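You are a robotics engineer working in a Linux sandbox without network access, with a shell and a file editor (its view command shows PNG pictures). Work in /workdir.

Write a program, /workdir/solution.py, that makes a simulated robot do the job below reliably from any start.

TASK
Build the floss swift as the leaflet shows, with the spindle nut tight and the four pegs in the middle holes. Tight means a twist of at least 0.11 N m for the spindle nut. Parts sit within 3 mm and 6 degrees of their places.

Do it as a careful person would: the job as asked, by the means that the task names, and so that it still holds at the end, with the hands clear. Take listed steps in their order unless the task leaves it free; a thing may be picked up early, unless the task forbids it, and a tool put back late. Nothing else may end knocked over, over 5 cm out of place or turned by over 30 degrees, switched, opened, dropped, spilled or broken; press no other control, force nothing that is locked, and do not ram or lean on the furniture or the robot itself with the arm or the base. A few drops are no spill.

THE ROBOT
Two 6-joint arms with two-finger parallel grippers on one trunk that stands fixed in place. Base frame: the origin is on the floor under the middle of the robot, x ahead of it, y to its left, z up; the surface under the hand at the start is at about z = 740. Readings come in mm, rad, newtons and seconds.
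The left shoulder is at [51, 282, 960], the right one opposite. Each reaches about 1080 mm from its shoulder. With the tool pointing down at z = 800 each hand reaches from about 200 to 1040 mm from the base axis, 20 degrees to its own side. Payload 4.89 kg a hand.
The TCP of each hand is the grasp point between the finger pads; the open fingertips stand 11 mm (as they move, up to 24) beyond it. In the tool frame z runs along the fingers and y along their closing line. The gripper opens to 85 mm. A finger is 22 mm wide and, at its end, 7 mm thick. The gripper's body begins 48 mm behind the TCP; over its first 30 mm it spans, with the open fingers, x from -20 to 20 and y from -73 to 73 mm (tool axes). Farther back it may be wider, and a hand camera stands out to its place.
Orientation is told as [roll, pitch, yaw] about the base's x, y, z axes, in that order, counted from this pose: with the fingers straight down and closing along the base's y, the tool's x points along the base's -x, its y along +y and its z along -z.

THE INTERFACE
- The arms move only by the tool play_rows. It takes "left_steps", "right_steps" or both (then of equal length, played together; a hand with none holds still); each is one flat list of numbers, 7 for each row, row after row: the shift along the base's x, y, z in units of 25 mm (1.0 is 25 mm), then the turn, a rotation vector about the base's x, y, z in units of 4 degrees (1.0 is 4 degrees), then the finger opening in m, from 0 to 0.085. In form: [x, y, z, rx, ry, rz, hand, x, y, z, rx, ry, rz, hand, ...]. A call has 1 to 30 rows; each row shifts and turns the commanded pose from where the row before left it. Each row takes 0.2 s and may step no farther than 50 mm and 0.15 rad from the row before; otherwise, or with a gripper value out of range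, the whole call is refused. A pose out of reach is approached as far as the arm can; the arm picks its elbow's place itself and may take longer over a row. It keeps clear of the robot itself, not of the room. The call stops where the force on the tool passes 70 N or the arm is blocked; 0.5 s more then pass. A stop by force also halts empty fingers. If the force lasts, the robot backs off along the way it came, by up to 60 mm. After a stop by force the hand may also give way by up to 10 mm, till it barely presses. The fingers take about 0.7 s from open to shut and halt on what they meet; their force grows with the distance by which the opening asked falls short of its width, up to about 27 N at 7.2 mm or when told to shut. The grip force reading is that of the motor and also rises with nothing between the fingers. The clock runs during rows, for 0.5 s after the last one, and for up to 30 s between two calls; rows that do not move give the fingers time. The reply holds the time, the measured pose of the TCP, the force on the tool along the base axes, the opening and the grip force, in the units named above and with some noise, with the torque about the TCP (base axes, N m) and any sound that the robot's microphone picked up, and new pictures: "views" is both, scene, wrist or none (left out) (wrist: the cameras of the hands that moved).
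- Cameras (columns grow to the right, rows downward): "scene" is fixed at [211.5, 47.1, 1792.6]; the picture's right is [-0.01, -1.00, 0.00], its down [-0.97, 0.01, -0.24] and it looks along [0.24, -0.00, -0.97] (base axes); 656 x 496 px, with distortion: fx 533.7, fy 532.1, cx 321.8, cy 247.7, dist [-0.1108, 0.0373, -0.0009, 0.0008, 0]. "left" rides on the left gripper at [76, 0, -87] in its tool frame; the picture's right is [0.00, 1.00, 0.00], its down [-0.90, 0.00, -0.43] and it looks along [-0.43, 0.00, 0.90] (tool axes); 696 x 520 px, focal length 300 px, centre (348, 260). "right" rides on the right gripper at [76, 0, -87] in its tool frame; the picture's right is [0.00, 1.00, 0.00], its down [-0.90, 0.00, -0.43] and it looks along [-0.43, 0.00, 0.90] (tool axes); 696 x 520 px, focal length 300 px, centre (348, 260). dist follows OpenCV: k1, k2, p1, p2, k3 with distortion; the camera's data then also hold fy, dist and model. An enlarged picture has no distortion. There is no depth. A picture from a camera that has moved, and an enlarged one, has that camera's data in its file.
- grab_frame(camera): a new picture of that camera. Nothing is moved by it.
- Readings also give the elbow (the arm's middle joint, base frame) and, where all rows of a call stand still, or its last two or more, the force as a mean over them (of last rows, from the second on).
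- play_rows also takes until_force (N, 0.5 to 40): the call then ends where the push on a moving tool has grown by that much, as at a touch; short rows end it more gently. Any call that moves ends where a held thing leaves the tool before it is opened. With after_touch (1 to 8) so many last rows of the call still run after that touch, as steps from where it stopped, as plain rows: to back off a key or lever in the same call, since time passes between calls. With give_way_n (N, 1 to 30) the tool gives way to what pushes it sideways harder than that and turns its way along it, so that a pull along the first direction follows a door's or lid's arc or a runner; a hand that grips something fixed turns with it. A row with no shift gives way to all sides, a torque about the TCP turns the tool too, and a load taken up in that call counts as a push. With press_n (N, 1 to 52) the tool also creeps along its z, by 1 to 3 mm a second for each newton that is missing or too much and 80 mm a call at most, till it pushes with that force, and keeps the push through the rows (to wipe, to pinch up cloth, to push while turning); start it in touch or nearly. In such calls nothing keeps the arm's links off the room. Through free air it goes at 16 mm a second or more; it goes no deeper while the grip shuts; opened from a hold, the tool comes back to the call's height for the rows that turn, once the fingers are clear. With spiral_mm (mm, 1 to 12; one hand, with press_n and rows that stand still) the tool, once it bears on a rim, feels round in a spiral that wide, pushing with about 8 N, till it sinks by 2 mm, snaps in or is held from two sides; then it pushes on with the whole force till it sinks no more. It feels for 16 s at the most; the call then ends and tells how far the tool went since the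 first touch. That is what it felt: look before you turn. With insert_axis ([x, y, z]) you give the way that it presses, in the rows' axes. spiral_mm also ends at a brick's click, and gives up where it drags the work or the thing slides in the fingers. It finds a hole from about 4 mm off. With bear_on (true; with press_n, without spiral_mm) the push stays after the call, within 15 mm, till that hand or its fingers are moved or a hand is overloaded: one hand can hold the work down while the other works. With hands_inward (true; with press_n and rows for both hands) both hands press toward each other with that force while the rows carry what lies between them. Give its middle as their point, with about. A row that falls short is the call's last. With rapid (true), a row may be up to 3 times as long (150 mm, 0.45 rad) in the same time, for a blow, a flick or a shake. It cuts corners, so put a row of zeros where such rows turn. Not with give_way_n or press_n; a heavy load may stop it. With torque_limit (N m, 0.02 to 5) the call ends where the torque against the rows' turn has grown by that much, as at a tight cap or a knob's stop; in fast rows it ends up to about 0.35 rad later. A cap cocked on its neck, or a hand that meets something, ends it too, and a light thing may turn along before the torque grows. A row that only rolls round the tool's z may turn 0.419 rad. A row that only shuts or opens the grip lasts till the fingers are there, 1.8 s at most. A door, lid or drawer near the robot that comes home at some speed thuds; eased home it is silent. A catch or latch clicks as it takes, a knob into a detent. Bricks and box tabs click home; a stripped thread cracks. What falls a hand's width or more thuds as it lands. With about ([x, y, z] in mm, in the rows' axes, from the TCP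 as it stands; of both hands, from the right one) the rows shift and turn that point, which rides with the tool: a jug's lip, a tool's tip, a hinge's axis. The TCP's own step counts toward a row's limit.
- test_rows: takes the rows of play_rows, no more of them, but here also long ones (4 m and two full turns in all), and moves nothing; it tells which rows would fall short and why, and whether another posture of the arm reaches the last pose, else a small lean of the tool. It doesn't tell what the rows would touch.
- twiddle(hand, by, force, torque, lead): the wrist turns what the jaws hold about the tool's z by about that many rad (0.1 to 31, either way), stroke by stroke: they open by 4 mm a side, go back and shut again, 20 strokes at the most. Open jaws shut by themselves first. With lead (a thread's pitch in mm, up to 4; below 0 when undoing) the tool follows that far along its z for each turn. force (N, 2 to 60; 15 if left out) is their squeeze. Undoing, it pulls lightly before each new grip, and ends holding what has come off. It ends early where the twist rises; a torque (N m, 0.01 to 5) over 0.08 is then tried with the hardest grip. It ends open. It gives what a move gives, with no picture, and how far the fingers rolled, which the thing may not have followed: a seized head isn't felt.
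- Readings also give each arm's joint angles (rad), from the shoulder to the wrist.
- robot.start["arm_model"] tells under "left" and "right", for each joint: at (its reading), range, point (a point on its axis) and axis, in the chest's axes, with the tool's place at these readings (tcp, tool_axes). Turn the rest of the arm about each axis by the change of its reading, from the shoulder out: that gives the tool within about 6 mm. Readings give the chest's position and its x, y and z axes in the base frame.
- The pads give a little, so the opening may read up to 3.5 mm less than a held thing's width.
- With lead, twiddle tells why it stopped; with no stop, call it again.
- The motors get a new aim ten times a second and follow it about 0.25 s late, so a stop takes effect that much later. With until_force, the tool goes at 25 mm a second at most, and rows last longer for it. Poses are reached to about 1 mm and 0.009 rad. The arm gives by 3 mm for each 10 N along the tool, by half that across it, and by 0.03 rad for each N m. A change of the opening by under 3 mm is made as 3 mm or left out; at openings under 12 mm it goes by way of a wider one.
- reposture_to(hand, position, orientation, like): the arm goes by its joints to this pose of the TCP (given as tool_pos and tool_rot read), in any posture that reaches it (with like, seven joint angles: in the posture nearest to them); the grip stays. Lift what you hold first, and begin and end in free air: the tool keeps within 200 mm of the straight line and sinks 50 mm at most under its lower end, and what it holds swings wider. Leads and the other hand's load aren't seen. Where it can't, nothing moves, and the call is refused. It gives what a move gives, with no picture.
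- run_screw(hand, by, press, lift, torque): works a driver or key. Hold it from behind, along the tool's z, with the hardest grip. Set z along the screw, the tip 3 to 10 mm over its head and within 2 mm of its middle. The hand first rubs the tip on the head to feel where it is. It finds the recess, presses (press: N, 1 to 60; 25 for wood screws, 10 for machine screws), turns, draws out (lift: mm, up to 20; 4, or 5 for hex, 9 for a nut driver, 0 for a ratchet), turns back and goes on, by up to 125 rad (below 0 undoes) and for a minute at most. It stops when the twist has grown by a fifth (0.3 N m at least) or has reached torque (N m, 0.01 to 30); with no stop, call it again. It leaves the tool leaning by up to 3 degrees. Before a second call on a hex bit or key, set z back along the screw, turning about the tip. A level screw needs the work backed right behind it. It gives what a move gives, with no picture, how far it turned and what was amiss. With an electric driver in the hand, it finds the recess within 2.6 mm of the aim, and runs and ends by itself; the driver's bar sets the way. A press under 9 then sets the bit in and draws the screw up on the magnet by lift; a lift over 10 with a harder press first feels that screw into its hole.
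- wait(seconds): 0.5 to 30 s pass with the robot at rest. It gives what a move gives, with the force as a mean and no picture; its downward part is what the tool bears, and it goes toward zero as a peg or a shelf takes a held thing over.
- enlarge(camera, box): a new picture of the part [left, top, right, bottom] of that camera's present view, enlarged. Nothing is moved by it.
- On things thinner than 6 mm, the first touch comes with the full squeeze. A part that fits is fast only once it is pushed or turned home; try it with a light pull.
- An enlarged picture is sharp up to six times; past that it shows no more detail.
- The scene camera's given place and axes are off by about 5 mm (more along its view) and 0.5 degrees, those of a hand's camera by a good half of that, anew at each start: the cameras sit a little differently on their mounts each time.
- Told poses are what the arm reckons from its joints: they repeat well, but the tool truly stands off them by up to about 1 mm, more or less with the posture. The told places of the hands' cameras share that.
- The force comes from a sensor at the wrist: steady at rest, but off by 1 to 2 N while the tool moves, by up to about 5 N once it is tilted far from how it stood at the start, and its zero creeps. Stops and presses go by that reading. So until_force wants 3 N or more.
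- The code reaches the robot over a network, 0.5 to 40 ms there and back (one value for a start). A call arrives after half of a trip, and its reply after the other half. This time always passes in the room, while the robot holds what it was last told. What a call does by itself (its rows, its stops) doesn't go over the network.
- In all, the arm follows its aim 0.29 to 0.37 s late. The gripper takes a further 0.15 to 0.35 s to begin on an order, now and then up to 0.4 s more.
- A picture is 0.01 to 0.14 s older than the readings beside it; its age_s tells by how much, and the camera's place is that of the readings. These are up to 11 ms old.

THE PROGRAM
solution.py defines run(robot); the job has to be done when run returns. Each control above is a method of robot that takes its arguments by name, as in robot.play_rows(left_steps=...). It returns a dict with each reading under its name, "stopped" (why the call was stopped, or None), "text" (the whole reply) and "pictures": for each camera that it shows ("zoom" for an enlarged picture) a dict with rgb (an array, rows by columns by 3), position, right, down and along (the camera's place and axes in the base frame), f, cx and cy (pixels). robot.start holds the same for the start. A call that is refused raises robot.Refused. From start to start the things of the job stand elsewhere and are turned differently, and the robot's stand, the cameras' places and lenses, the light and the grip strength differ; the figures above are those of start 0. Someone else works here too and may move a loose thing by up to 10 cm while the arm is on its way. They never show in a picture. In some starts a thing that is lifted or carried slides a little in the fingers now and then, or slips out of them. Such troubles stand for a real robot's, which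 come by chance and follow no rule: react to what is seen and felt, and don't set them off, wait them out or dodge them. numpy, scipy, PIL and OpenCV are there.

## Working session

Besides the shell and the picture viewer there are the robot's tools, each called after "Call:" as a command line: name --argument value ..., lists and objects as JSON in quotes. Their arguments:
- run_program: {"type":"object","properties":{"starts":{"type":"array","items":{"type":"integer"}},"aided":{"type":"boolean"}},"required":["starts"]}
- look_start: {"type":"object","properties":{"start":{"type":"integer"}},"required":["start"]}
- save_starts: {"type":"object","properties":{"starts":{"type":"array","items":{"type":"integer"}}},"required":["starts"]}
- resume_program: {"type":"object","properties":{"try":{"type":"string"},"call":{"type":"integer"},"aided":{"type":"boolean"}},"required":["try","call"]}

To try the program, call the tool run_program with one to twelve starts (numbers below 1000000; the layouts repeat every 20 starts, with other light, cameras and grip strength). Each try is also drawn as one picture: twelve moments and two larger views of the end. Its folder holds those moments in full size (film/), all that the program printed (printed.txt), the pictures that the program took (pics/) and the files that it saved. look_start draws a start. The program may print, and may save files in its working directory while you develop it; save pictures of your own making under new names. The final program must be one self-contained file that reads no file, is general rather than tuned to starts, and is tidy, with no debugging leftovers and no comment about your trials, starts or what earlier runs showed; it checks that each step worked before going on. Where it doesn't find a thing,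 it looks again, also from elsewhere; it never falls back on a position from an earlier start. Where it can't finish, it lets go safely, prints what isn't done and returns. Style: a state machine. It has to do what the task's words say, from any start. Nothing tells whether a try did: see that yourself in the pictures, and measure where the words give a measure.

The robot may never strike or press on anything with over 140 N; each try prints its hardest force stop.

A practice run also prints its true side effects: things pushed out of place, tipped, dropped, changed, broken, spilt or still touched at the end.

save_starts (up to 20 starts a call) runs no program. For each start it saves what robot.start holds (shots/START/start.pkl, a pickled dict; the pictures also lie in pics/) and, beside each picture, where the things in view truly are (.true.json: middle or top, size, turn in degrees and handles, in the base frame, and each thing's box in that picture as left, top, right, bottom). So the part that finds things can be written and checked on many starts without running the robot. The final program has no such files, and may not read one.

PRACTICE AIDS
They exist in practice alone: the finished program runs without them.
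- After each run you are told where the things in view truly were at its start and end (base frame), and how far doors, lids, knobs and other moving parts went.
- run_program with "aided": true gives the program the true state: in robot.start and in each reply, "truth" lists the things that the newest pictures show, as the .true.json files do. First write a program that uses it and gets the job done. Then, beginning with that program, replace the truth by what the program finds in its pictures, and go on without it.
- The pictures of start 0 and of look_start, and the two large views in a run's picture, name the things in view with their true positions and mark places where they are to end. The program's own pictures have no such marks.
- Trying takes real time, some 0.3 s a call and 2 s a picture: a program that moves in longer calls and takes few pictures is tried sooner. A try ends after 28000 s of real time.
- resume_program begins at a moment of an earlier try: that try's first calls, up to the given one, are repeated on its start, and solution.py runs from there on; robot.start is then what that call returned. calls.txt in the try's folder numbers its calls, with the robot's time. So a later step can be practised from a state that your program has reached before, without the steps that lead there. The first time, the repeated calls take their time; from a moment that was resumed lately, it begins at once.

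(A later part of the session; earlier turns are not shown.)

```bash
cd /workdir; sed -n 1,345p src/g_builder.py
```

```text
# ----------------------------------------------------------------------------------- the job

Step = namedtuple('Step', 'name shape base seat')
FOOT, CROSS, LOWER, UPPER, TOP = 'spindle foot', 'cross foot', 'lower arm', 'upper arm', 'spindle nut'
STEPS = [Step(CROSS, CROSS_FOOT, FOOT, CROSSWISE),
         Step('hub', HUB, FOOT, pose(24 * Z)),
         Step('lower washer', WASHER, FOOT, pose(41.5 * Z)),
         Step(LOWER, ARM, FOOT, pose(52 * Z)),
         Step(UPPER, ARM, LOWER, CROSSWISE),
         Step('upper washer', WASHER, FOOT, pose(62.5 * Z)),
         Step(TOP, NUT, FOOT, pose(73 * Z)),
         Step('first peg', PEG, UPPER, OVER @ pose((PEG_HOLE, 0, 33.5))),
         Step('second peg', PEG, UPPER, OVER @ pose((-PEG_HOLE, 0, 33.5))),
         Step('third peg', PEG, LOWER, pose((PEG_HOLE, 0, 33.5))),
         Step('fourth peg', PEG, LOWER, pose((-PEG_HOLE, 0, 33.5)))]
PEG_STEPS = STEPS[-4:]

SURE = 0.52                         # merit of a fit that is believed
PATIENCE = 20                       # setbacks in one step before the job is given up
THREAD = 6.0                        # how far the nut runs down, at 1 mm a turn
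BEARING = 4.5                       # how far the hand pushes down on the nut to keep the swift still
SNUG, TIGHT, TIGHT_ENOUGH = 0.1, 0.2, (0.175, 0.16, 0.135)      # N m
PEG_BIAS = 0.15                     # how far outward of its hole's middle a peg is aimed
PEG_STAGES = (1.1, 3.6, 6.0, 9.8, PEG_STEM - 0.2)               # depths at which a peg is looked at
LOOKOUTS = ((-35, 220, 280), (70, 250, 300), (-90, 480, 330), (60, 480, 330), (-130, 200, 330))


class Builder:
    """The state machine: each state is a method that gives the next one."""

    def __init__(self, robot):
        self.robot = robot
        self.left, self.right = Hand(robot, 'left'), Hand(robot, 'right')
        self.hand = self.left                   # the one at work
        self.board = None
        self.room = self.area = TABLE           # what to keep clear of; where parts may lie
        self.built, self.loose, self.doubted = {}, [], []
        self.thing = None                       # the part that is to be taken next
        self.last_left = None                   # a part that was left somewhere, unconfirmed
        self.choice = None                      # the planned grasp or placing
        self.depth = 0.0                        # how far the load goes in
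        self.run_down = 0.0                     # turns that the nut has been given
        self.shoves = 0                         # given to parts for the present step
        self.setbacks = Counter()

    def run(self):
        state = self.locate
        while state:
            try:
                state = state()
            except (Setback, self.robot.Refused) as trouble:
                state = None if state == self.give_up else self.setback(trouble)

    def setback(self, reason):
        name = self.step.name if self.step else 'last look'
        print(f'{name}: {reason}')
        self.setbacks[name] += 1
        return self.recover if self.setbacks[name] < PATIENCE else self.give_up

    # What is known

    @property
    def step(self):
        return next((step for step in STEPS if step.name not in self.built), None)

    @property
    def foot(self):
        return self.built[FOOT]

    @property
    def idle_hand(self):
        return self.left if self.hand is self.right else self.right

    @property
    def askew(self):
        """How far the arms are turned from standing over the feet."""
        return wrap(heading(self.built[LOWER].at) - heading(self.foot.at), np.pi)

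    def things(self, *without):
        return [thing for thing in (self.board, *self.built.values(), *self.loose)
                if thing and thing not in without]

    def carried(self):
        return [hand.held for hand in (self.left, self.right) if hand.load]

    def obstacles(self, *without):
        return solids_of(self.things(*without)) + self.room

    def seat(self, step):
        return levelled(self.built[step.base].at @ step.seat)

    def is_right_way_up(self, step, at):
        return step.shape in TWO_SIDED or at[2, 2] * self.seat(step)[2, 2] > 0

    def is_seated(self, step, at):
        seat = self.seat(step)
        off, turn = at[:3, 3] - seat[:3, 3], turn_between(seat, at)
        is_square = lean(at) < 8 * DEGREE and (step.shape.is_round or abs(wrap(turn[2], np.pi)) < 8 * DEGREE)
        return (is_square and self.is_right_way_up(step, at)
                and norm(off[:2]) < 4 and abs(off[2]) < (6 if step.shape is PEG else 3))

    def unseen(self):
        """The shapes of the parts that are still needed and not known to be anywhere."""
        wanted = Counter(step.shape for step in STEPS if step.name not in self.built)
        wanted.subtract(thing.shape for thing in self.loose + self.carried())
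        return list(wanted.elements())

    def candidates(self):
        """The loose things that would do for the next step, the handiest first."""
        step, seat = self.step, self.seat(self.step)
        things = [thing for thing in self.loose if thing.shape is step.shape]
        if step.shape is ARM and ARM in self.unseen():
            things = [thing for thing in things if self.is_right_way_up(step, thing.at)]
        return sorted(things, key=lambda thing: norm(thing.place - seat[:3, 3])
                      + 500 * norm(thing.at[:3, 2] - seat[:3, 2]) * (thing.shape in (ARM, PEG)))

    # Keeping that up to date

    def fit(self, thing, views, starts, reach, slack):
        """Fits a thing anew near the starts, or raises a setback."""
        others = solids_of(self.things(thing) + self.carried())
        fit = match(views, thing.shape, starts, reach, slack, others, axes=thing.at[:3, :3])
        if fit.merit < SURE:
            raise Setback(f'the {thing.shape.name} is not where it was expected')
        return fit.at

    def shift(self, name, at):
        """Notes a built part's new pose. The others go along, but arms and feet turn each on their own."""
        before = self.built[name].at
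        spins = {other: part.shape in (ARM, PEG) for other, part in self.built.items()}
        for other, part in self.built.items():
            part.at = (at @ inverse(before) @ part.at if spins[other] == spins[name]
                       else nudged(part.at, at[:3, 3] - before[:3, 3]))

    def refit_arm(self, name, views, span=12):
        """Fits an arm, which turns freely on the spindle and rocks a little."""
        arm = self.built[name]
        starts = [nudged(levelled(arm.at), turn=yaw * DEGREE * Z) for yaw in range(-span, span + 1, 2)]
        self.shift(name, self.fit(arm, views, starts, 7.0, (3, 3, 0.5, 0.5, 0.5, 3)))

    def refit_swift(self, views, span=18):
        """Fits the feet and the spindle; once arms hide much of them, these tell where the middle is."""
        reach, slack, enough = 8.0, LYING_FLAT, SURE
        if LOWER in self.built:
            self.refit_arm(LOWER, views, span if UPPER in self.built else 2 * span)
            self.foot.at[:2, 3] = self.built[LOWER].place[:2]
            reach, slack, enough = 0.0, (0.4, 0.4, *LYING_FLAT[2:]), 0.3
        feet = [self.built[name] for name in (FOOT, CROSS) if name in self.built]
        shape, span = (FEET, span) if CROSS in self.built else (SPINDLE_FOOT, 2 * span)
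        starts = [nudged(self.foot.at, turn=yaw * DEGREE * Z) for yaw in range(-span, span + 1, 2)]
        fit = match(views, shape, starts, reach, slack, solids_of(self.things(*feet) + self.carried()))
        if fit.merit < enough:
            raise Setback('the feet are not where they were expected')
        self.shift(FOOT, fit.at)

    def refit_load(self, view):
        """Sees how the load lies in the fingers now; gives whether it was made out."""
        hand = self.hand
        held, pads = hand.held, carry(hand.tool, 12 * Z)
        for pitches in ((0, -5, 5, -11, 11), (-16, 16, -22, 22, -30, 30, -40, 40)):
            starts = [nudged(held.at, drop * Z, pitch * DEGREE * hand.tool[:3, 1], pads)
                      for drop in (0, -4, -8, 4, 8) for pitch in pitches]
            fit = match([view], held.shape, starts, 7.0, (3, 1, 3, 1, 5, 1), Solids(), 5, hand.tool[:3, :3])
            if fit.merit > SURE:
                hand.load.at = inverse(hand.tool) @ fit.at
                return True
        return False

    def confirm(self, step, views):
        """Counts a step as done if its part is seen in its place, else as not done; gives which."""
        self.built.pop(step.name, None)
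        part = Thing(step.shape, self.seat(step))
        try:
            at = self.fit(part, views, [raised(part.at, rise) for rise in (0, 4, 8)], 3.0, (1, 1, 3, 2, 2, 3))
        except Setback:
            return False
        if self.is_seated(step, at):
            self.adopt(step, at)
        return step.name in self.built

    def adopt(self, step, at):
        """Counts a step as done, with its part seen in the given pose."""
        seat = self.seat(step)
        turn = wrap(heading(at) - heading(seat), np.pi) if step.name == LOWER else 0
        self.built[step.name] = Thing(step.shape, nudged(seat, turn=turn * Z))

    def update_swift(self, views):
        """Finds the swift again, even where it has been pushed away, and sees which pegs are in it."""
        try:
            self.refit_swift(views, 44)
        except Setback:
            name = LOWER if LOWER in self.built else FOOT
            top, shifts = self.built[name], range(-100, 101, 40)
            span = 44 if (UPPER if name == LOWER else CROSS) in self.built else 88
            starts = [nudged(top.at, (x, y, 0), yaw * DEGREE * Z) for x in shifts for y in shifts
                      for yaw in range(-span, span + 1, 4)]
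            fit = match(views, top.shape, starts, 21.0, LYING_FLAT, solids_of(self.carried()), 4)
            if fit.merit < SURE:
                raise
            self.shift(name, fit.at)
            self.refit_swift(views, 44)
        for step in PEG_STEPS if TOP in self.built else ():
            self.confirm(step, views)

    # Ways

    def travel(self, hand, goal):
        hand.move(*route(hand, goal, self.obstacles()))

    def post(self, hand, ahead, aside, height):
        """A pose on a hand's own side of the board's middle."""
        middle = carry(self.board.at, 195 * Y) * (1, 1, 0)
        return attitude(middle + (ahead, hand.side * aside, TABLE_TOP + height), 0)

    def park(self, hand):
        self.travel(hand, self.post(hand, -80, 430, 300))

    def use(self, hand):
        """Makes a hand the working one and gets the other out of its way."""
        self.hand = hand
        if abs(self.idle_hand.aim[1, 3] - self.foot.place[1]) < 330:
            self.park(self.idle_hand)

    def withdraw(self, hand, height=TABLE_TOP + 155):
        """Straight up, until the fingertips or the load are over everything."""
        lowest = carry(hand.aim, body_points(hand))[:, 2].min()
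        hand.move(raised(hand.aim, max(0, height - lowest)), pace=CARRYING)

    def take_hold(self, choice):
        """Comes down on a thing and shuts the fingers on it."""
        hand = self.hand
        hand.grip = choice.opening
        hand.reckon()
        self.travel(hand, raised(choice.tool, 26))
        if hand.feel(choice.tool) > 3:
            raise Setback('the fingers met something on the way down')
        hand.shut_on(choice.width)

    def wind(self, angle, sink, spin, **limits):
        """Turns the hand about the spindle while it sinks; gives False if a limit ended that."""
        hand, count = self.hand, int(abs(angle) / spin) + 1
        return hand.play([nudged(hand.aim, -sink * share * Z, angle * share * Z, self.foot.place)
                          for share in np.arange(1, count + 1) / count], **limits)

    # States: finding things

    def locate(self):
        """Calibrates the cameras and finds the board by its rack of pegs."""
        unsure = hands = [self.left, self.right]
        for ahead in (500, 650, 380):
            for hand in hands:
                above = attitude((ahead, 20 + 200 * hand.side, TABLE_TOP + 360), 0)
                hand.move(raised(hand.aim, max(0, above[2, 3] - hand.aim[2, 3])), above)
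            unsure = [hand for hand in unsure if not hand.calibrate()]
            views = [hand.look() for hand in hands]
            areas = (tube(130, (0, 2000), *place[:2]) for view in views[::-1]
                     for place, _, score in spots(view, PEG, [], TABLE, 1) if score > 0.6)
            board = next((board for area in areas for board in search(views, [BOARD], [], area)), None)
            if board and not unsure:
                self.board = Thing(BOARD, refine(views, BOARD, board.at, LYING_FLAT, Solids(), 3.0).at)
                back = self.board.solids.skin(1000.0)[:, 0].max()
                leaflet = box((0, 200), (-1000, 1000), (70, 340)).at(pose((back + 18, 0, TABLE_TOP), 36 * DEGREE * Y))
                self.room = TABLE + leaflet
                self.area = box((0, back + 70), self.board.place[1] + np.array([-700, 900]), (0, 2000))
                return self.survey
        raise Setback('the board is not to be seen')

    def survey(self):
        """Looks over the table, from further places until the part for the next step is seen."""
        remembered, hands = solids_of(self.loose), (self.hand, self.idle_hand)
        self.loose = [self.last_left] if self.last_left and not self.hand.load else []
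        is_fresh = False
        for lookout in LOOKOUTS:
            for hand in hands:
                hand.grip = hand.grip if hand.load else WIDE_OPEN
                hand.move(*route(hand, self.post(hand, *lookout), self.obstacles() + remembered))
            views = [hand.look() for hand in hands]
            try:
                if FOOT not in self.built:
                    self.built.update((FOOT, foot) for foot in search(views, [SPINDLE_FOOT], self.things(), self.area))
                elif not is_fresh:
                    self.update_swift(views)
            except Setback:
                continue
            is_fresh = FOOT in self.built
            if is_fresh:
                self.loose += search(views, self.unseen(), self.things() + self.carried() + self.doubted, self.area)
                if self.hand.load or not self.step or self.candidates():
                    return self.choose
        self.doubted = []
        raise Setback('the part is nowhere to be seen' if is_fresh else 'the spindle is nowhere to be seen')

    def choose(self):
        """Decides what comes next."""
        if self.hand.load:
            self.use(self.hand)
            return self.align
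        if self.step in (PEG_STEPS[0], None) and abs(self.askew) > (2 if self.step else 4) * DEGREE:
            return self.true_up
        if not self.step:
            return self.finish
        candidates, self.last_left = self.candidates(), None
        if not candidates:
            return self.survey
        self.thing = candidates[self.shoves % len(candidates) if self.step.shape.is_round else 0]
        self.use(self.left if self.thing.place[1] > self.foot.place[1] + 20 else self.right)
        return self.approach

    # States: taking a part

    def approach(self):
        """Measures the part from two places, the second right over it, and plans the grasp."""
        hand, thing, step = self.hand, self.thing, self.step
        hand.grip = min(thing.shape.width + 22, WIDE_OPEN)
        yaw = 0 if thing.shape.is_round else wrap(heading(thing.at), np.pi)
        goal = attitude(thing.place + 40 * level(yaw) - 45 * hand.side * level(yaw + np.pi / 2)
                        + (thing.shape.height / 2 + 50) * Z, yaw)
        while not is_clear(hand, [goal], self.obstacles(), 20):
            goal = raised(goal, 10)
        views = []
        for _ in range(4):
            self.travel(hand, goal)
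            views[1:] = [hand.look(thing.points)]
            self.measure(thing, views)
            off = thing.place - self.seat(step)[:3, 3]
            if thing.shape is NUT and norm(off[:2]) < 4 and self.is_right_way_up(step, thing.at):
                self.loose.remove(thing)
                self.run_down = THREAD - np.clip(off[2] - 0.8, 0, THREAD)
                return self.screw
            if self.is_seated(step, thing.at):
                self.loose.remove(thing)
                self.adopt(step, thing.at)
                return self.choose
            holds = round_holds(thing) if thing.shape.is_round else bar_holds(thing, (36, 52, 70))
            self.choice = best_choice(hand, grasps(holds), self.obstacles(thing), thing.solids)
            if not self.choice:
                return self.shove
            goal, hand.grip = raised(self.choice.tool, 38), self.choice.opening
            if len(views) == 2 and norm(goal[:3, 3] - hand.aim[:3, 3]) < 15 and norm(turn_between(goal, hand.aim)) < 0.3:
                break
        return self.pick

    def measure(self, thing, views):
        """Fits a loose thing, whichever way it lies, and the bars close by it."""
        starts = [raised(thing.at, rise) for rise in (0, -3, 3, -7, 7)]
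```

```bash
cd /workdir; sed -n 346,680p src/g_builder.py
```

```text
        if thing.shape in (HUB, NUT, WASHER):
            starts += resting(views[0].eye, thing.place, thing.shape, postures(thing.shape, False)[0],
                              self.obstacles(thing))
        elif not thing.shape.is_round:
            starts += [start @ OVER for start in starts]
        try:
            thing.at = self.fit(thing, views, starts, 10.0, LYING_ANYHOW)
        except Setback:
            views[:] = [self.hand.look()]
            found = search(views, [thing.shape], self.things(thing), tube(120, (0, 2000), *thing.place[:2]))
            if not found:
                self.doubted += [thing] * thing.shape.is_round
                raise
            thing.at = found[0].at
        for other in self.loose:
            if other is not thing and not other.shape.is_round and other.solids.clearance(thing.points) < 28:
                other.at = self.fit(other, views, [other.at], 5.0, (3, 3, 1, 0.5, 0.5, 2))

    def pick(self):
        """Grips the part and lifts it."""
        hand, thing = self.hand, self.thing
        self.take_hold(self.choice)
        self.loose.remove(thing)
        hand.take_on(thing)
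        hand.move(raised(hand.aim, 25), pace=8.0)
        if hand.opening < self.choice.width - 4:
            raise Setback(f'the {thing.shape.name} slipped out of the fingers')
        return self.align

    def shove(self):
        """Drags a part that is hemmed in to where there is more room, with the fingertips on its top."""
        hand, thing = self.hand, self.thing
        way = way_out(thing, self.obstacles(thing), self.board.solids.skin(1000.0)[:, 0].min())
        top = thing.place * (1, 1, 0) + (thing.points[:, 2].max() + fingertip(0) + 1) * Z
        touches = [Choice(abs(yaw) / 2, attitude(top, yaw), 0, 0) for yaw in YAWS]
        choice = best_choice(hand, touches, self.obstacles(thing))
        if not choice:
            self.doubted.append(thing)
            raise Setback(f'there is no room for the fingers at the {thing.shape.name}')
        hand.set_fingers(0)
        self.travel(hand, raised(choice.tool, 8))
        hand.feel(raised(choice.tool, -12))
        hand.move(raised(hand.aim, -2.5))
        hand.play(hand.path(hand.aim, nudged(hand.aim, way), 4.0), until_force=15.0)
        hand.move(raised(hand.aim, 20))
        self.shoves += 1
        return self.setback(f'the {thing.shape.name} had to be moved to make room for the fingers')

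    def set_down(self):
        """Puts the load on a free spot of the board, to be taken anew."""
        hand, obstacles = self.hand, self.obstacles()
        places = [carry(self.board.at, (x, 195 + hand.side * y, -8)) for x in range(-100, 61, 40)
                  for y in range(90, 331, 40)]
        high, low = (obstacles.only(obstacles.tops() > TABLE_TOP + height) for height in (45, 12))
        places.sort(key=lambda place: -high.clearance(place[None], 160) - 2 * low.clearance(place[None], 50))
        choice = best_choice(hand, layings(hand, places[self.setbacks[self.step.name] % 8:][:6], obstacles), obstacles)
        if not choice:
            raise Setback(f'there is no place to put the {hand.load.shape.name} down')
        self.travel(hand, raised(choice.tool, 25))
        hand.feel(choice.tool, 3.0)
        part = hand.held
        hand.let_go(choice.opening)
        self.loose.append(part)
        self.withdraw(hand)
        return self.setback(f'the {part.shape.name} sat badly in the fingers and was put down')

    def hand_over(self):
        """Turns a bar over: the other hand takes it, in the air, from the side that is to be on top."""
        hands = giver, taker = self.hand, self.idle_hand
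        width = giver.load.shape.width
        self.refit_load(giver.look(giver.held.points))
        goals = meeting(giver, self.top_side())
        taker.grip = width + 30
        for hand, goal in zip(hands, goals):
            self.travel(hand, goal @ pose(-70 * Z))
        try:
            giver.move(goals[0])
            if not taker.play(taker.path(taker.aim, goals[1], 5.0), until_force=8.0):
                raise Setback('the other hand met something on its way to the part')
            taker.shut_on(width)
            taker.take_on(giver.held)
            self.hand = taker
            giver.let_go(giver.opening + 30)
        finally:
            for hand, goal in zip(hands, goals):
                hand.move(goal @ pose(-70 * Z), pace=CARRYING)
            self.park(self.idle_hand)
        self.travel(taker, self.post(taker, 0, 150, 230))
        return self.align

    # States: fitting a part

    def top_side(self):
        """The load's pose in the tool frame, turned so that its z is the side that is to be on top."""
        return self.hand.load.at @ (pose() if self.seat(self.step)[2, 2] > 0 else OVER)

    def plan_placing(self):
        """Chooses how the load goes to its seat; gives whether there is a way."""
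        hand, step = self.hand, self.step
        seat, radial = self.seat(step), None
        if step.shape is PEG:
            if solids_of(self.loose).clearance(carry(seat, PEG.points)) < 0:
                return False
            radial, depth = unit((seat[:3, 3] - self.foot.place) * (1, 1, 0)), PEG_STEM
        else:
            depth = self.foot.place[2] + TIP - seat[2, 3] + step.shape.height / 2
        for short in {NUT: [THREAD - 0.5], PEG: [0.3]}.get(step.shape, [0.7, 1.7, 3.0]):
            choices = placings(hand, raised(seat, short), hand.opening, radial)
            self.choice, self.depth = best_choice(hand, choices, self.obstacles()), depth - short
            if self.choice:
                return True
        return False

    def entry(self):
        """The hole or the spindle's tip that the next part goes onto."""
        if self.step.shape is PEG:
            return carry(self.seat(self.step), -25.5 * Z)
        return carry(self.foot.at, TIP * Z)

    def align(self):
        """Carries the load close to its seat, measures the two in one picture and lines them up."""
        hand, step = self.hand, self.step
        if step.shape in BARS and self.top_side()[2, 2] > -0.5:
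            return self.hand_over
        if not self.plan_placing():
            return self.set_down
        marks = self.entry() + ring(5.0, 0)[:, :3]
        self.travel(hand, viewpoint(hand, raised(self.choice.tool, self.depth + 12), marks, self.obstacles()))
        held = hand.held
        core = held.points[norm((held.points - held.place)[:, :2], axis=1) < 45]
        views = [hand.look(np.r_[core, self.entry() + ring(22.0, 0)[:, :3]]), hand.look()]
        if not self.refit_load(views[0]):
            return self.set_down
        if step.base == FOOT:
            self.refit_swift(views)
        else:
            self.refit_arm(step.base, views)
        if not self.plan_placing():
            return self.set_down
        hand.reckon()
        over = raised(self.choice.tool, self.depth + 4)
        hand.move(raised(over, max(4, hand.aim[2, 3] - over[2, 3])), over, pace=12.0)
        hand.steady(over, self.entry() + 4 * Z)
        return self.insert_peg if step.shape is PEG else self.thread

    def thread(self):
        """Lowers the load over the spindle, trying a little to the sides where it catches."""
        hand, step, goal = self.hand, self.step, self.choice.tool
        self.last_left = Thing(step.shape, raised(self.seat(step), THREAD * (step.shape is NUT)))
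        for count in range(1, 9):
            left = hand.feel(goal)
            if 1.8 < left < 7 and self.refit_load(hand.look(hand.held.points)):
                left = min(left, hand.held.place[2] - self.last_left.place[2] - 0.7)
            if left <= 1.8:
                return self.start_nut if step.shape is NUT else self.release
            aside = 0.5 * np.sqrt(count) * level(2.4 * count)
            hand.move(raised(hand.aim, 2), nudged(goal, aside + (hand.tool[2, 3] - goal[2, 3] + 2) * Z))
        raise Setback('the part did not go down the spindle')

    def sight_peg(self):
        """Sees where the held peg's tip is from the mouth of its hole, and how far that is pushed down."""
        hand, arm, hole = self.hand, self.built[self.step.base], self.entry()
        views = [hand.look(np.r_[hand.held.points, hole + ring(30.0, 0)[:, :3]]), hand.look()]
        if not self.refit_load(views[0]):
            raise Setback('the peg is not to be seen in the fingers')
        down = unit(np.cross(Z, hole - arm.place))
        starts = [nudged(arm.at, turn=tilt * DEGREE * down) for tilt in (0, 2, 4, -2)]
        mouth = carry(self.fit(arm, views, starts, 2.0, (1, 1, 1, 1, 3, 2)) @ inverse(arm.at), hole)
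        return carry(hand.held.at, PEG_TIP) - mouth, hole[2] - mouth[2]

    def insert_peg(self):
        """Lowers the peg bit by bit, and past the mouth of its hole only where it will not catch.

        One that catches on the inner side tips the arm, and the jolt can throw other pegs out.
        """
        hand = self.hand
        outward = unit((self.entry() - self.foot.place) * (1, 1, 0))
        window = np.array([outward / 0.15, np.cross(Z, outward) / 0.7])
        for _ in range(40):
            off, dip = self.sight_peg()
            depth, miss = -off[2], off * (1, 1, 0) - PEG_BIAS * outward
            has_caught = dip > (0.6 if 1.5 < depth < 2.6 else 0.9)
            if depth < -1.5 and dip > 2:
                raise Setback('the arm does not lie level')
            if depth > PEG_STEM - 1.2 and not has_caught:
                return self.release
            if has_caught and depth > -1.5:
                hand.move(raised(hand.aim, dip + (depth + 2.5 if depth < 4 else 0.5)), pace=1.6)
                continue
            if depth < 1.7 and np.abs(window @ miss).max() > 1:
                over = nudged(hand.tool, (depth + 3) * Z - miss)
                tip = carry(over @ hand.load.at, PEG_TIP)
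                hand.move(raised(hand.aim, max(depth + 3, 0)), pace=2.5)
                hand.steady(over, tip, window)
                depth = over[2, 3] - hand.tool[2, 3] - 3
            stage = next(stage for stage in PEG_STAGES if stage > depth + 0.7)
            hand.move(raised(hand.aim, depth - stage), pace=1.6)
        raise Setback('the peg does not go into its hole')

    def release(self):
        """Lets go of the part and sees that it sits in its place."""
        hand, step = self.hand, self.step
        hand.let_go(hand.opening + 13)
        points = Thing(step.shape, self.seat(step)).points
        self.withdraw(hand, max(points[:, 2].max(), self.foot.place[2] + TIP) + 15)
        if not self.confirm(step, [hand.look(points)]):
            raise Setback(f'the {step.name} is not seated')
        self.doubted, self.last_left, self.shoves = [], None, 0
        return self.survey if self.step in (PEG_STEPS[0], None) else self.choose

    # States: the nut

    def start_nut(self):
        """Gives the nut its first part of a turn, as it is held."""
        hand = self.hand
        hand.load, self.run_down = None, 0.0
        hand.move(raised(hand.aim, -3))
        self.turn_nut(min(hand.roll(hand.aim) + ROLL_LIMIT, 2.0), 0.13)
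        hand.move(raised(hand.aim, 3))
        return self.screw

    def regrip_nut(self):
        """Takes the nut anew, with the wrist wound back."""
        hand = self.hand
        nut = self.last_left = Thing(NUT, raised(self.seat(self.step), max(THREAD - self.run_down, 0)))
        hand.let_go(NUT.width + 13)
        grasp = attitude(nut.place + (fingertip(NUT.width) - 2.5) * Z, yaw_of(hand.aim))
        if hand.aim[2, 3] > grasp[2, 3] + 15:
            self.travel(hand, raised(grasp, 15))
        hand.move(grasp, pace=5.0)
        self.wind(ROLL_LIMIT - hand.roll(hand.aim), 0, 0.41)
        hand.set_fingers(0)
        if abs(hand.opening - NUT.width) > 3:
            raise Setback('the nut is no longer on the spindle')

    def turn_nut(self, angle, spin, **limits):
        """Turns the gripped nut further down; gives False if a limit ended that."""
        hand = self.hand
        before = hand.roll(hand.tool)
        is_free = self.wind(-angle, angle / (2 * np.pi), spin, **limits)
        self.run_down += (before - hand.roll(hand.tool)) / (2 * np.pi)
        return is_free

    def screw(self):
        """Runs the nut down, stroke by stroke, until it is close to the spindle's shoulder."""
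        hand, is_free = self.hand, True
        while is_free and self.run_down < THREAD - 0.25:
            self.regrip_nut()
            hand.move(raised(hand.aim, -BEARING))
            is_free = self.turn_nut(min(2 * np.pi * (THREAD - 0.15 - self.run_down), 2 * ROLL_LIMIT), 0.41,
                                    torque_limit=0.12)
            hand.move(raised(hand.aim, BEARING * is_free))
        return self.tighten

    def twist_nut(self):
        """Turns the nut on in small steps until it is tight or the pads slip; gives the twist reached."""
        hand = self.hand
        self.regrip_nut()
        hand.rest()
        idle, twists, reached = hand.torque[2], [0], 0
        hand.move(raised(hand.aim, -BEARING))
        while reached < TIGHT and sum(twist > SNUG for twist in twists) < 8 and hand.roll(hand.aim) > -ROLL_LIMIT:
            self.turn_nut(0.07, 0.07)
            twists.append(hand.torque[2] - idle)
            reached = max(reached, np.mean(twists[-2:]))
        hand.move(raised(hand.aim, BEARING - 1))
        return reached

    def tighten(self):
        """Twists the nut tight; where weak pads keep slipping, a smaller margin has to do."""
        needs = list(TIGHT_ENOUGH)
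        while needs and self.run_down < THREAD + 3:
            reached = self.twist_nut()
            if reached > SNUG and reached > needs.pop(0):
                return self.release
        raise Setback('the nut does not come tight')

    # States: finishing

    def true_up(self):
        """Turns the arms until they stand over the feet."""
        self.use(self.hand)
        hand, arms, turn = self.hand, [self.built[LOWER], self.built[UPPER]], -self.askew
        hand.grip = ARM.width + 22
        self.travel(hand, attitude(self.foot.place + (15, 55 * hand.side, 195), 0))
        self.refit_arm(LOWER, [hand.look()])
        holds = [hold for arm in arms for hold in bar_holds(arm, (105, 52))]
        choice = best_choice(hand, grasps(holds), self.obstacles(*arms), solids_of(arms))
        if not choice:
            self.hand = self.idle_hand
            raise Setback('there is no room for the fingers at the arms')
        self.take_hold(choice)
        self.wind(turn, 0, 0.03)
        hand.let_go(choice.opening)
        self.shift(LOWER, nudged(self.built[LOWER].at, turn=turn * Z))
        return self.setback('the arms had to be turned to stand over the feet')

    def finish(self):
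        for hand in (self.left, self.right):
            self.park(hand)
        print('The floss swift is built.')

    def get_free(self):
        """Opens the fingers unless they carry a load, and takes the hand up."""
        hand = self.hand
        hand.rest()
        if hand.grip == 0 and not (hand.load and hand.opening > 8):
            hand.let_go(hand.opening + 13)
        self.withdraw(hand)

    def recover(self):
        """Gets the working hand free, to look at everything again."""
        if not self.board:
            return self.locate
        self.get_free()
        return self.survey

    def give_up(self):
        """Tells what is left, puts down what is held and gets out of the way."""
        print('Not done:', ', '.join(step.name for step in STEPS if step.name not in self.built) or 'the last look')
        if self.board:
            self.get_free()
            if self.hand.load:
                self.set_down()
            self.park(self.hand)


def run(robot):
    Builder(robot).run()
```

```bash
cd /workdir; cat dev/hook.py dev/off.py dev/res.py dev/x_many.py dev/x_slip.py dev/x_stop.py dev/lg.py dev/ed.py
```

```text
# ---- development logging
import pickle as _pk, time as _tm, traceback as _tb
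_S = dict(n=0, t=0.0, truth=[], views=0)
_NAMES = {'feet':'cross foot','spindle foot':'spindle foot','cross foot':'cross foot','arm':'swift arm','hub':'wooden hub','washer':'nylon washer','spindle nut':'spindle nut','peg':'swift peg'}
def _log(*a):
    with open('log.txt', 'a') as f: print(*a, file=f)
def _f(v, n=1): return '[' + ' '.join('%.*f' % (n, x) for x in v) + ']'
class _Robot:
    def __init__(s, r): s.r = r; s.start = r.start; s.Refused = r.Refused
    def __getattr__(s, name):
        def call(**k):
            r = getattr(s.r, name)(**k); _S['n'] += 1; _S['t'] = r.get('time_s', _S['t'])
            if 'truth' in r and r.get('pictures'): _S['truth'] = r['truth']
            if name == 'play_rows':
                h = 'left' if 'left_steps' in k else 'right'
                heard = [l for l in r['text'].split('\n') if l.startswith('heard')]
                _log('   c%d t%.1f %s n%d' % (_S['n'], _S['t'], h[0], len(k[h + '_steps']) // 7), _f(r[h + '_tool_pos']), _f(np.degrees(r[h + '_tool_rot'])), 'F', _f(r[h + '_wrist_force']), 'Tz %.2f' % r[h + '_wrist_torque'][2], 'o', r[h + '_opening'], 'g', r[h + '_grip_force'], *[a for a in k if 'steps' not in a], 'STOP ' + (r['stopped'][11:17] if 'asked' in r['stopped'] else r['stopped'][:90]) if r['stopped'] else '', *heard)
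            if name == 'test_rows' and 'every row' not in r['text']: _log('   test', r['text'][:200].replace('\n', ' '))
            return r
        return call
_play = Hand.play
def _pl(self, poses, **k):
    r = _play(self, poses, **k)
    if poses and r: _log('        e', _f(self.tool[:3, 3] - poses[-1][:3, 3]), _f(np.degrees(turn_between(poses[-1], self.tool))))
    return r
Hand.play = _pl
_view_init = View.__init__
def _vi(self, picture, tool, mount, opening, cast=(0, 0, 0)):
    _view_init(self, picture, tool, mount, opening, cast); self.n = _S['n']
    _pk.dump((picture, tool, mount, opening, cast, _S['truth']), open('v%03d.pkl' % _S['n'], 'wb'))
View.__init__ = _vi
_match = match
def match(views, shape, starts, reach, slack, others, tries=3, axes=np.eye(3)):
    t = _tm.process_time(); fit = _match(views, shape, starts, reach, slack, others, tries, axes)
    if _S.get('quiet'): return fit
    _S['m'] = _S.get('m', 0) + 1
    _pk.dump(([v.n for v in views], shape.name, starts, reach, slack, (others.poses, others.halves, others.rounds), tries, axes, fit.at), open('m%03d.pkl' % _S['m'], 'wb'))
    T = [np.array(x['centre']) - (33 * Z if shape is SPINDLE_FOOT else 0) for x in _S['truth'] if x['name'] == _NAMES.get(shape.name)]
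    e = 'err ' + _f(min((fit.at[:3, 3] - c for c in T), key=norm)) if T else ''
    _log('      m%d' % _S['m'], shape.name, 'v', [v.n for v in views], 'merit %.2f seen %d' % (fit.merit, fit.seen), _f(fit.at[:3, 3]), 'tilt', _f(np.degrees(swing(np.copysign(Z, fit.at[2, 2]), fit.at[:3, 2]))[:2]), 'up' if fit.at[2, 2] > 0 else 'dn', 'yaw %.1f' % np.degrees(heading(fit.at)), 'd', _f(fit.at[:3, 3] - starts[0][:3, 3]), e, '%.2fs' % (_tm.process_time() - t))
    return fit
_search = search
def search(views, wanted, known, area):
    _S['quiet'] = 1; t = _tm.process_time(); found = _search(views, wanted, known, area); _S['quiet'] = 0
    _log('      search v', [v.n for v in views], len(wanted), '%.1fs' % (_tm.process_time() - t), *['%s%s%d' % (x.shape.name[:9], _f(x.place, 0), np.degrees(np.arccos(np.clip(x.at[2, 2], -1, 1)))) for x in found])
    return found
_best = best_choice
def best_choice(hand, choices, obstacles, thing=Solids()):
    t = _tm.process_time(); c = _best(hand, choices, obstacles, thing)
    _log('      choice', c and ('cost %.1f room %.1f' % (c.cost, room_for(hand, c, obstacles, thing)), _f(c.tool[:3, 3]), 'yaw %d pitch %d open %d' % (np.degrees(yaw_of(c.tool)), np.degrees(np.arcsin(c.tool[2, 0])), c.opening)), '%.2fs' % (_tm.process_time() - t))
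    return c
def _state(name):
    f = getattr(Builder, name)
    def g(self):
        _log('%s (%s) c%d t%.0f wall %.0f' % (name.upper(), self.step and self.step.name, _S['n'], _S['t'], _tm.time() - _S['w']))
        try: _pk.dump(dict(board=self.board and self.board.at, built={k: v.at for k, v in self.built.items()}, loose=[(x.shape.name, x.at) for x in self.loose], room=vars(self.room), area=vars(getattr(self, 'area', TABLE)), hand=self.hand.name, hands={h.name: (h.aim, h.grip, h.mount, h.cast, h.load and (h.load.shape.name, h.load.at)) for h in (self.left, self.right)}, state=name, more={k: getattr(self, k) for k in ('depth', 'run_down', 'idle_torque') if hasattr(self, k)}, choice=self.choice and tuple(self.choice), thing=self.loose.index(self.thing) if self.thing in self.loose else None), open('s%03d_%s.pkl' % (_S['n'], name), 'wb'))
        except Exception as e: _log('no dump', e)
        try: return f(self)
        finally: pass
    setattr(Builder, name, g)
for _n in 'locate survey choose approach pick shove align thread insert_peg release set_down start_nut screw tighten true_up inspect finish recover give_up hand_over'.split():
    if hasattr(Builder, _n): _state(_n)
_sp = Builder.sight_peg
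def _sight(self):
    off, dip = _sp(self); out = unit((self.entry() - self.foot.place) * (1, 1, 0))
    _log('      sight r %.2f t %.2f depth %.1f dip %.1f' % (off @ out, off @ np.cross(Z, out), -off[2], dip)); return off, dip
Builder.sight_peg = _sight
_sb = Builder.setback
def _setback(self, reason):
    _log('SETBACK', reason); return _sb(self, reason)
Builder.setback = _setback
def run(robot):
    _S['w'] = _tm.time()
    try: Builder(_Robot(robot)).run()
    except Exception:
        _log(_tb.format_exc()); raise
    _log('END t%.0f wall %.0f' % (_S['t'], _tm.time() - _S['w']))
from lib import *
class Stub:
    class Refused(Exception): pass
    start={f'{h}_{k}':v for h in('left','right') for k,v in dict(tool_pos=[0,0,0],tool_rot=[0,0,0],opening=85,wrist_force=[0,0,0],wrist_torque=[0,0,0]).items()}
    def test_rows(s,**k): return {'text':'every row is in reach'}
def builder(run,call,state='*'):
    d='/workdir/runs/%s_start%s/'%tuple(run.split('_'))
    D=pickle.load(open(sorted(glob.glob(d+'s%03d_%s.pkl'%(call,state)))[0],'rb'))
    b=Builder(Stub()); b.board=Thing(BOARD,D['board'])
    shapes={s.name:s.shape for s in STEPS}; shapes[FOOT]=SPINDLE_FOOT
    b.built={k:Thing(shapes[k],v) for k,v in D['built'].items()}
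    b.loose=[Thing(SHAPES[n],at) for n,at in D['loose']]
    b.room=Solids(**D['room']); b.area=Solids(**D['area'])
    for h in (b.left,b.right):
        h.aim,h.grip,h.mount,h.cast,l=D['hands'][h.name]; h.load=l and Thing(SHAPES[l[0]],l[1]); h.tool=h.aim; h.opening=h.load.shape.width if l else h.grip
    b.hand=getattr(b,D['hand'])
    if D.get('thing') is not None: b.thing=b.loose[D['thing']]
    return b
def tr(v,name): return [(x['centre'],[x[k] for k in x if 'turn' in k or 'yaw' in k]) for x in v.truth if x['name']==name]
#!/usr/bin/env python
# res.py RUN_START CALL [extra.py] [state] : builds a solution.py that goes on from a dumped state
import sys,glob,base64,subprocess
run,call=sys.argv[1],int(sys.argv[2])
d='/workdir/runs/%s_start%s/'%tuple(run.split('_'))
fs=sorted(glob.glob(d+'s%03d_%s.pkl'%(call,sys.argv[4] if len(sys.argv)>4 else '*')),key=lambda f:'choose' not in f)
print(fs[0])
code='''
import base64 as _b64
_D = _pk.loads(_b64.b64decode(%r))
_SH = {s.name: s for s in list(globals().values()) if isinstance(s, Shape)}
def _load(robot):
    r = _Robot(robot); _S['n'] = %d; _S['w'] = _tm.time()
    start = dict(robot.start); start['pictures'] = {}
    for h in ('left', 'right'):
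        g = r.grab_frame(camera=h); start['pictures'][h] = g['pictures'][h]
        for k in g:
            if k not in start: start[k] = g[k]
    r.start = start
    b = Builder(r); D = _D
    b.board = Thing(BOARD, D['board'])
    shapes = {s.name: s.shape for s in STEPS}; shapes[FOOT] = SPINDLE_FOOT
    b.built = {k: Thing(shapes[k], v) for k, v in D['built'].items()}
    b.loose = [Thing(_SH[n], at) for n, at in D['loose']]
    b.room = Solids(**D['room']); b.area = Solids(**D['area'])
    for h in (b.left, b.right):
        h.aim, h.grip, h.mount, h.cast, l = D['hands'][h.name]
        h.load = l and Thing(_SH[l[0]], l[1])
    b.hand = getattr(b, D['hand'])
    for k, v in D.get('more', {}).items(): setattr(b, k, v)
    if D.get('choice'): b.choice = Choice(*D['choice'])
    if D.get('thing') is not None: b.thing = b.loose[D['thing']]
    return b
def _go(b):
    b.locate, first = (lambda: getattr(b, _D['state'])), b.locate
    b.run()
def run(robot):
    try: _go(_load(robot))
    except Exception:
        _log(_tb.format_exc()); raise
    _log('END t%%.0f wall %%.0f' %% (_S['t'], _tm.time() - _S['w']))
'''%(base64.b64encode(open(fs[0],'rb').read()).decode(),call)
if len(sys.argv)>3 and sys.argv[3]!='-': code+=open('/workdir/dev/'+sys.argv[3]).read()
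open('/workdir/dev/_res.py','w').write(code)
subprocess.run(['/workdir/dev/mk.sh','_res.py'])
import os as _os
_rng = np.random.default_rng(int.from_bytes(_os.urandom(4), 'little'))
_N = {'cross foot': 4, 'lower arm': 5, 'upper arm': 5}
_travel = Builder.travel
def _tr(self, hand, goal):
    import sys
    name = self.step and self.step.name
    if hand.load and sys._getframe(1).f_code.co_name == 'align' and _N.get(name, 0) > 0:
        _N[name] -= 1
        poses = [hand.aim]
        for g in route(hand, goal, self.obstacles()):
            if not np.allclose(g, poses[-1], atol=1e-3): poses += hand.path(poses[-1], g, CARRYING) + [g]
        poses = poses[1:31]
        k = int(_rng.integers(min(4, len(poses)), len(poses) + 1))
        rows = hand.rows(poses[:k]); key = list(rows)[0]; r = np.array(rows[key]).reshape(-1, 7)
        r[-3:, 6] = min(0.085, (hand.opening + 12) / 1000)
        reply = hand.robot.play_rows(**{key: r.ravel().tolist()}); hand.note(reply); hand.reckon()
        _log('TESTDROP', name, k, len(poses), _f(hand.held.place, 0))
        hand.set_fingers(0)
        self.setbacks[name] = 0
        raise Setback('test drop %d/%d' % (k, len(poses)))
    _travel(self, hand, goal)
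Builder.travel = _tr
PATIENCE = 6
_choose = Builder.choose
def _ch(self):
    if UPPER in self.built: return self.finish
    return _choose(self)
Builder.choose = _ch
import os as _os
_rng = np.random.default_rng(int.from_bytes(_os.urandom(4), 'little'))
_P = {'cross foot': .6, 'hub': .35, 'lower washer': .35, 'lower arm': .7, 'upper arm': .7, 'upper washer': .4, 'spindle nut': .5}
_done = set()
_travel = Builder.travel
def _tr(self, hand, goal):
    import sys
    name = self.step and self.step.name
    if hand.load and sys._getframe(1).f_code.co_name == 'align' and name not in _done:
        _done.add(name)
        if _rng.random() < _P.get(name, .35):
            poses = [hand.aim]
            for g in route(hand, goal, self.obstacles()):
                if not np.allclose(g, poses[-1], atol=1e-3): poses += hand.path(poses[-1], g, CARRYING) + [g]
            poses = poses[1:31]
            k = int(_rng.integers(3, max(4, min(len(poses) + 1, 19))))
            rows = hand.rows(poses[:k]); key = list(rows)[0]; r = np.array(rows[key]).reshape(-1, 7)
            r[-3:, 6] = min(0.085, (hand.opening + 12) / 1000)
            reply = hand.robot.play_rows(**{key: r.ravel().tolist()}); hand.note(reply); hand.reckon()
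            _log('TESTDROP', name, k, len(poses), _f(hand.held.place, 0))
            hand.set_fingers(0)
            raise Setback('test drop %d/%d' % (k, len(poses)))
    _travel(self, hand, goal)
Builder.travel = _tr
PATIENCE = 8
PATIENCE = 5
_choose = Builder.choose
def _ch(self):
    if len(self.built) > len(_D['built']): return self.finish
    return _choose(self)
Builder.choose = _ch
#!/usr/bin/env python
# lg.py run_start from to  : compact log between call numbers
import sys,re,glob
f=sorted(glob.glob('/workdir/runs/%s*/log.txt'%sys.argv[1]) if '_' not in sys.argv[1] else ['/workdir/runs/%s_start%s/log.txt'%tuple(sys.argv[1].split('_'))])[0]
a=int(sys.argv[2]) if len(sys.argv)>2 else 0; b=int(sys.argv[3]) if len(sys.argv)>3 else 1e9
t=open(f).read().replace('\n        e',' e'); c=0
for l in t.split('\n'):
    m=re.search(r'\bc(\d+) ',l)
    if m: c=int(m.group(1))
    if a<=c<=b:
        l=re.sub(r' +',' ',l).replace('until_force','uf').replace('[0.0 0.0 0.0]','[]').replace('-0.0','0').replace('.0 ',' ').replace('.0]',']')
        print(l[:230])
def sub(f,a,b):
    f='/workdir/'+f; s=open(f).read(); assert s.count(a)==1,(f,a,s.count(a)); open(f,'w').write(s.replace(a,b))
def between(f,a,b,new):
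    f='/workdir/'+f; s=open(f).read(); assert s.count(a)==1,(f,a,s.count(a)); i=s.index(a); j=s.index(b,i) if b else len(s); open(f,'w').write(s[:i]+new+s[j:])
```

```bash
cd /workdir; cp -r src dev/src_044; ls runs/044_start229 | grep -v pkl; ls runs/044_start229/film; dev/lg.py 044_229 470 580 | cut -c1-200 | grep -v '^ c[0-9]' | head -70
```

```text
calls.txt
film
film.png
log.txt
pics
printed.txt
solution.py
00_0s.png
01_43s.png
02_83s.png
03_134s.png
04_204s.png
05_289s.png
06_450s.png
07_653s.png
08_875s.png
09_1041s.png
10_1218s.png
11_1355s.png
 m73 arm v [471, 472] merit 0.51 seen 605 [450.5 54.8 807.5] tilt [-0.2 -0.7] up yaw 90.6 d [1.3 0.4 -0.7] err [1.5 2.8 -4.5] 0.71s
 m74 arm v [471, 472] merit 0.50 seen 624 [450.4 54.7 807.5] tilt [-0.4 -0.1] up yaw 90.5 d [101.2 100.3 -0.7] err [1.4 2.7 -4.5] 5.37s
 m75 arm v [475, 476] merit 0.57 seen 451 [448.5 55 807.6] tilt [-0.3 0] up yaw 88.1 d [-0.7 0.6 -0.6] err [-0.5 3 -4.4] 0.52s
 m76 feet v [475, 476] merit 0.61 seen 383 [449.2 54.4 755.3] tilt [0 0] up yaw 88.7 d [0.7 -0.6 -0.4] err [0.2 2.4 -2.7] 0.26s
 search v [475, 476] 7 14.1s washer[521 -225 761]5 spindle n[373 -296 755]0 peg[415 -183 769]99 peg[467 -232 760]91 peg[538 -143 788]3 peg[354 -144 790]2
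 search v [479, 480] 1 5.8s arm[461 139 789]39
CHOOSE (upper arm) c480 t956 wall 1360
APPROACH (upper arm) c480 t956 wall 1360
 m77 arm v [482] merit 0.15 seen 90 [462 143.1 792.3] tilt [34.9 16.1] dn yaw 2.5 d [1.1 4.4 3.2] err [-8 -5.9 -15.7] 0.07s
 search v [483] 1 13.0s
SETBACK the arm is not where it was expected
RECOVER (upper arm) c483 t965 wall 1378
SURVEY (upper arm) c485 t980 wall 1386
 m78 arm v [488, 489] merit 0.44 seen 606 [452.3 55 806.9] tilt [-0.1 -0.3] up yaw 91.1 d [3.1 0.5 -0.4] err [3.3 3 -5.1] 0.67s
 m79 arm v [488, 489] merit 0.41 seen 622 [450.4 54.9 807.3] tilt [-0.3 0] up yaw 90 d [101.3 100.5 0] err [1.4 2.9 -4.7] 4.87s
 m80 arm v [492, 493] merit 0.57 seen 449 [449.1 55.3 807.2] tilt [-0.4 -0.1] up yaw 88.2 d [-0.1 0.9 -0.1] err [0.1 3.3 -4.8] 0.45s
 m81 feet v [492, 493] merit 0.64 seen 386 [449.4 55 755] tilt [0 0] up yaw 88.7 d [0.3 -0.3 -0.2] err [0.4 3 -3] 0.21s
 search v [492, 493] 7 13.1s washer[520 -224 762]13 spindle n[373 -296 755]0 peg[414 -183 769]99 peg[467 -232 758]90 peg[355 -144 790]0 peg[538 -143 789]3
 search v [496, 497] 1 1.7s
 search v [500, 501] 1 1.6s
 search v [504, 505] 1 13.6s arm[500 213 756]40
CHOOSE (upper arm) c505 t1025 wall 1454
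APPROACH (upper arm) c506 t1041 wall 1463
 m82 arm v [508] merit 0.14 seen 186 [494.2 204.1 748.6] tilt [-28.7 20.3] up yaw 146.4 d [-5.7 -9.2 -7.6] err [24.2 55.1 -59.4] 0.09s
 search v [509] 1 6.2s arm[467 116 766]62
 choice ('cost 12.5 room 2.6', '[398.7 119.5 786.8]', 'yaw -175 pitch -5 open 38') 0.25s
 m83 arm v [509, 512] merit 0.52 seen 362 [466.1 111.1 758.1] tilt [61.8 6.3] up yaw 3.2 d [-1.2 -4.5 -8.1] err [10.1 -66.9 -43.9] 0.19s
 search v [513] 1 9.0s arm[464 127 836]101
 choice ('cost 3.9 room 5.0', '[474.8 163 842.5]', 'yaw 76 pitch 8 open 38') 0.02s
 m84 arm v [513, 517] merit 0.48 seen 346 [462.3 118.3 838] tilt [-19.5 -76.3] dn yaw 77.3 d [-2 -8.8 1.5] err [6.3 -59.7 36] 0.17s
 search v [518] 1 9.9s arm[452 211 764]60
 choice ('cost 6.8 room 3.7', '[486.9 216.9 783.9]', 'yaw 26 pitch -5 open 38') 0.19s
 m85 arm v [518, 521] merit 0.46 seen 333 [450.7 211 762.4] tilt [-53.6 -28.7] up yaw 24.9 d [-1.4 0.4 -1.7] err [-15.3 -10 5.4] 0.15s
 search v [522] 1 0.4s arm[466 221 757]0
 choice ('cost 3.2 room 5.0', '[514.2 201.4 775.1]', 'yaw -21 pitch 0 open 52') 0.05s
PICK (upper arm) c523 t1090 wall 1536
ALIGN (upper arm) c527 t1100 wall 1562
HAND_OVER (upper arm) c527 t1100 wall 1562
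 m86 arm v [528] merit 0.90 seen 162 [466.5 221.2 781.8] tilt [-0.2 -0.2] up yaw 158.3 d [0.3 -0.1 0.2] err [0.5 0.2 -0.2] 0.12s
ALIGN (upper arm) c539 t1137 wall 1600
 choice ('cost 0 room 5.0', '[500.7 53.7 828.8]', 'yaw -1 pitch 0 open 43') 0.02s
TESTDROP upper arm 9 11 [440 17 860]
SETBACK test drop 9/11
RECOVER (upper arm) c542 t1141 wall 1604
SURVEY (upper arm) c545 t1145 wall 1607
 m87 arm v [548, 549] merit 0.35 seen 602 [451.1 58 807.3] tilt [1.1 -0.3] up yaw 77.8 d [1.7 3 0.3] err [4.1 12 -4.7] 0.61s
 m88 arm v [548, 549] merit 0.43 seen 606 [448.1 42.9 807.1] tilt [-0.4 0] up yaw 77.2 d [98.7 87.9 0.1] err [1.1 -3.1 -4.9] 5.08s
 m89 arm v [552, 553] merit 0.41 seen 486 [449.6 58 807] tilt [0.8 0.1] up yaw 79.6 d [0.2 3 0] err [2.6 12 -5] 0.50s
 m90 arm v [552, 553] merit 0.40 seen 518 [445.6 35.2 807.6] tilt [-0.4 0] up yaw 77.4 d [96.2 80.2 0.6] err [-1.4 -10.8 -4.4] 3.45s
 m91 arm v [556, 557] merit 0.37 seen 249 [449.5 48.7 807.2] tilt [-0.1 -0.1] up yaw 70.4 d [0.1 -6.3 0.2] err [2.5 2.7 -4.8] 0.25s
 m92 arm v [556, 557] merit 0.43 seen 238 [415.3 -17.2 806.8] tilt [-0.2 0.4] up yaw 14.4 d [66 27.8 -0.2] err [-4.7 4.8 -4.2] 3.19s
 m93 arm v [560, 561] merit 0.34 seen 110 [445.8 52.1 807] tilt [0 0] up yaw 90.2 d [-3.5 -2.9 0] err [-1.2 6.1 -5] 0.14s
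 m94 arm v [560, 561] merit 0.70 seen 34 [406.9 -11.5 807] tilt [-0.1 0.4] up yaw -1.3 d [57.5 33.6 0] err [-13.1 10.5 -4] 1.67s
 m95 arm v [560, 561] merit 0.69 seen 34 [406.9 -9.6 807] tilt [0.1 0] up yaw -2.7 d [0 1.9 0] err [-13.1 12.4 -4] 0.15s
 m96 feet v [560, 561] merit 0.21 seen 120 [406.9 -9.6 755] tilt [0 0] up yaw 56.5 d [0 0 0] err [-40.1 -55.6 -3] 0.09s
 m97 arm v [564, 565] merit 0.29 seen 610 [411.4 -16.3 807.1] tilt [0.1 0.2] up yaw -21.5 d [4.5 -6.7 0.1] err [-8.6 5.7 -3.9] 0.56s
 m98 arm v [564, 565] merit 0.46 seen 639 [450.2 41.9 806.9] tilt [0 0.1] up yaw 73.9 d [143.2 151.5 0] err [3.2 -4.1 -5.1] 6.41s
SETBACK the spindle is nowhere to be seen
RECOVER (upper arm) c565 t1180 wall 1656
SURVEY (upper arm) c566 t1188 wall 1661
 m99 arm v [569, 570] merit 0.22 seen 535 [403.1 -12 806.9] tilt [-0.1 0] up yaw 76.9 d [-3.9 -2.4 -0.1] err [-16.9 10 -4.1] 0.69s
 m100 arm v [569, 570] merit 0.42 seen 607 [447.9 42.4 806.8] tilt [0 0.1] up yaw 77.3 d [141 152 -0.2] err [0.9 -3.6 -5.2] 4.27s
 m101 arm v [573, 574] merit 0.26 seen 360 [414.2 -16.1 806.8] tilt [0 0] up yaw -0.7 d [7.3 -6.5 -0.1] err [-5.8 5.9 -4.2] 0.55s
 m102 arm v [573, 574] merit 0.29 seen 133 [313.4 -16.2 807] tilt [0.1 0] up yaw -17.9 d [6.5 93.4 0] err [-106.6 5.8 -4] 2.32s
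 m103 arm v [577, 578] merit 0.44 seen 227 [414.1 -17.3 806.8] tilt [0.3 0.8] up yaw 15.3 d [7.2 -7.7 -0.2] err [-5.9 4.7 -4.2] 0.29s
 m104 arm v [577, 578] merit 0.31 seen 286 [416.2 -104.7 807] tilt [0 0.1] up yaw 77.9 d [109.2 4.9 0] err [-3.8 -82.7 -4] 3.05s
 m105 arm v [581, 582] merit 0.69 seen 33 [407.3 -9.5 807] tilt [0.1 0] up yaw -2.5 d [0.3 0.1 0] err [-12.7 12.5 -4] 0.15s
 m106 feet v [581, 582] merit 0.22 seen 120 [407.3 -9.5 755] tilt [0 0] up yaw 56.5 d [0.1 0 0] err [-39.7 -55.5 -3] 0.10s
 m107 arm v [581, 582] merit 0.33 seen 110 [331.4 -42.7 807] tilt [0 -0.1] up yaw -80.3 d [24.1 66.8 0] err [-88.6 -20.7 -4] 1.59s
```

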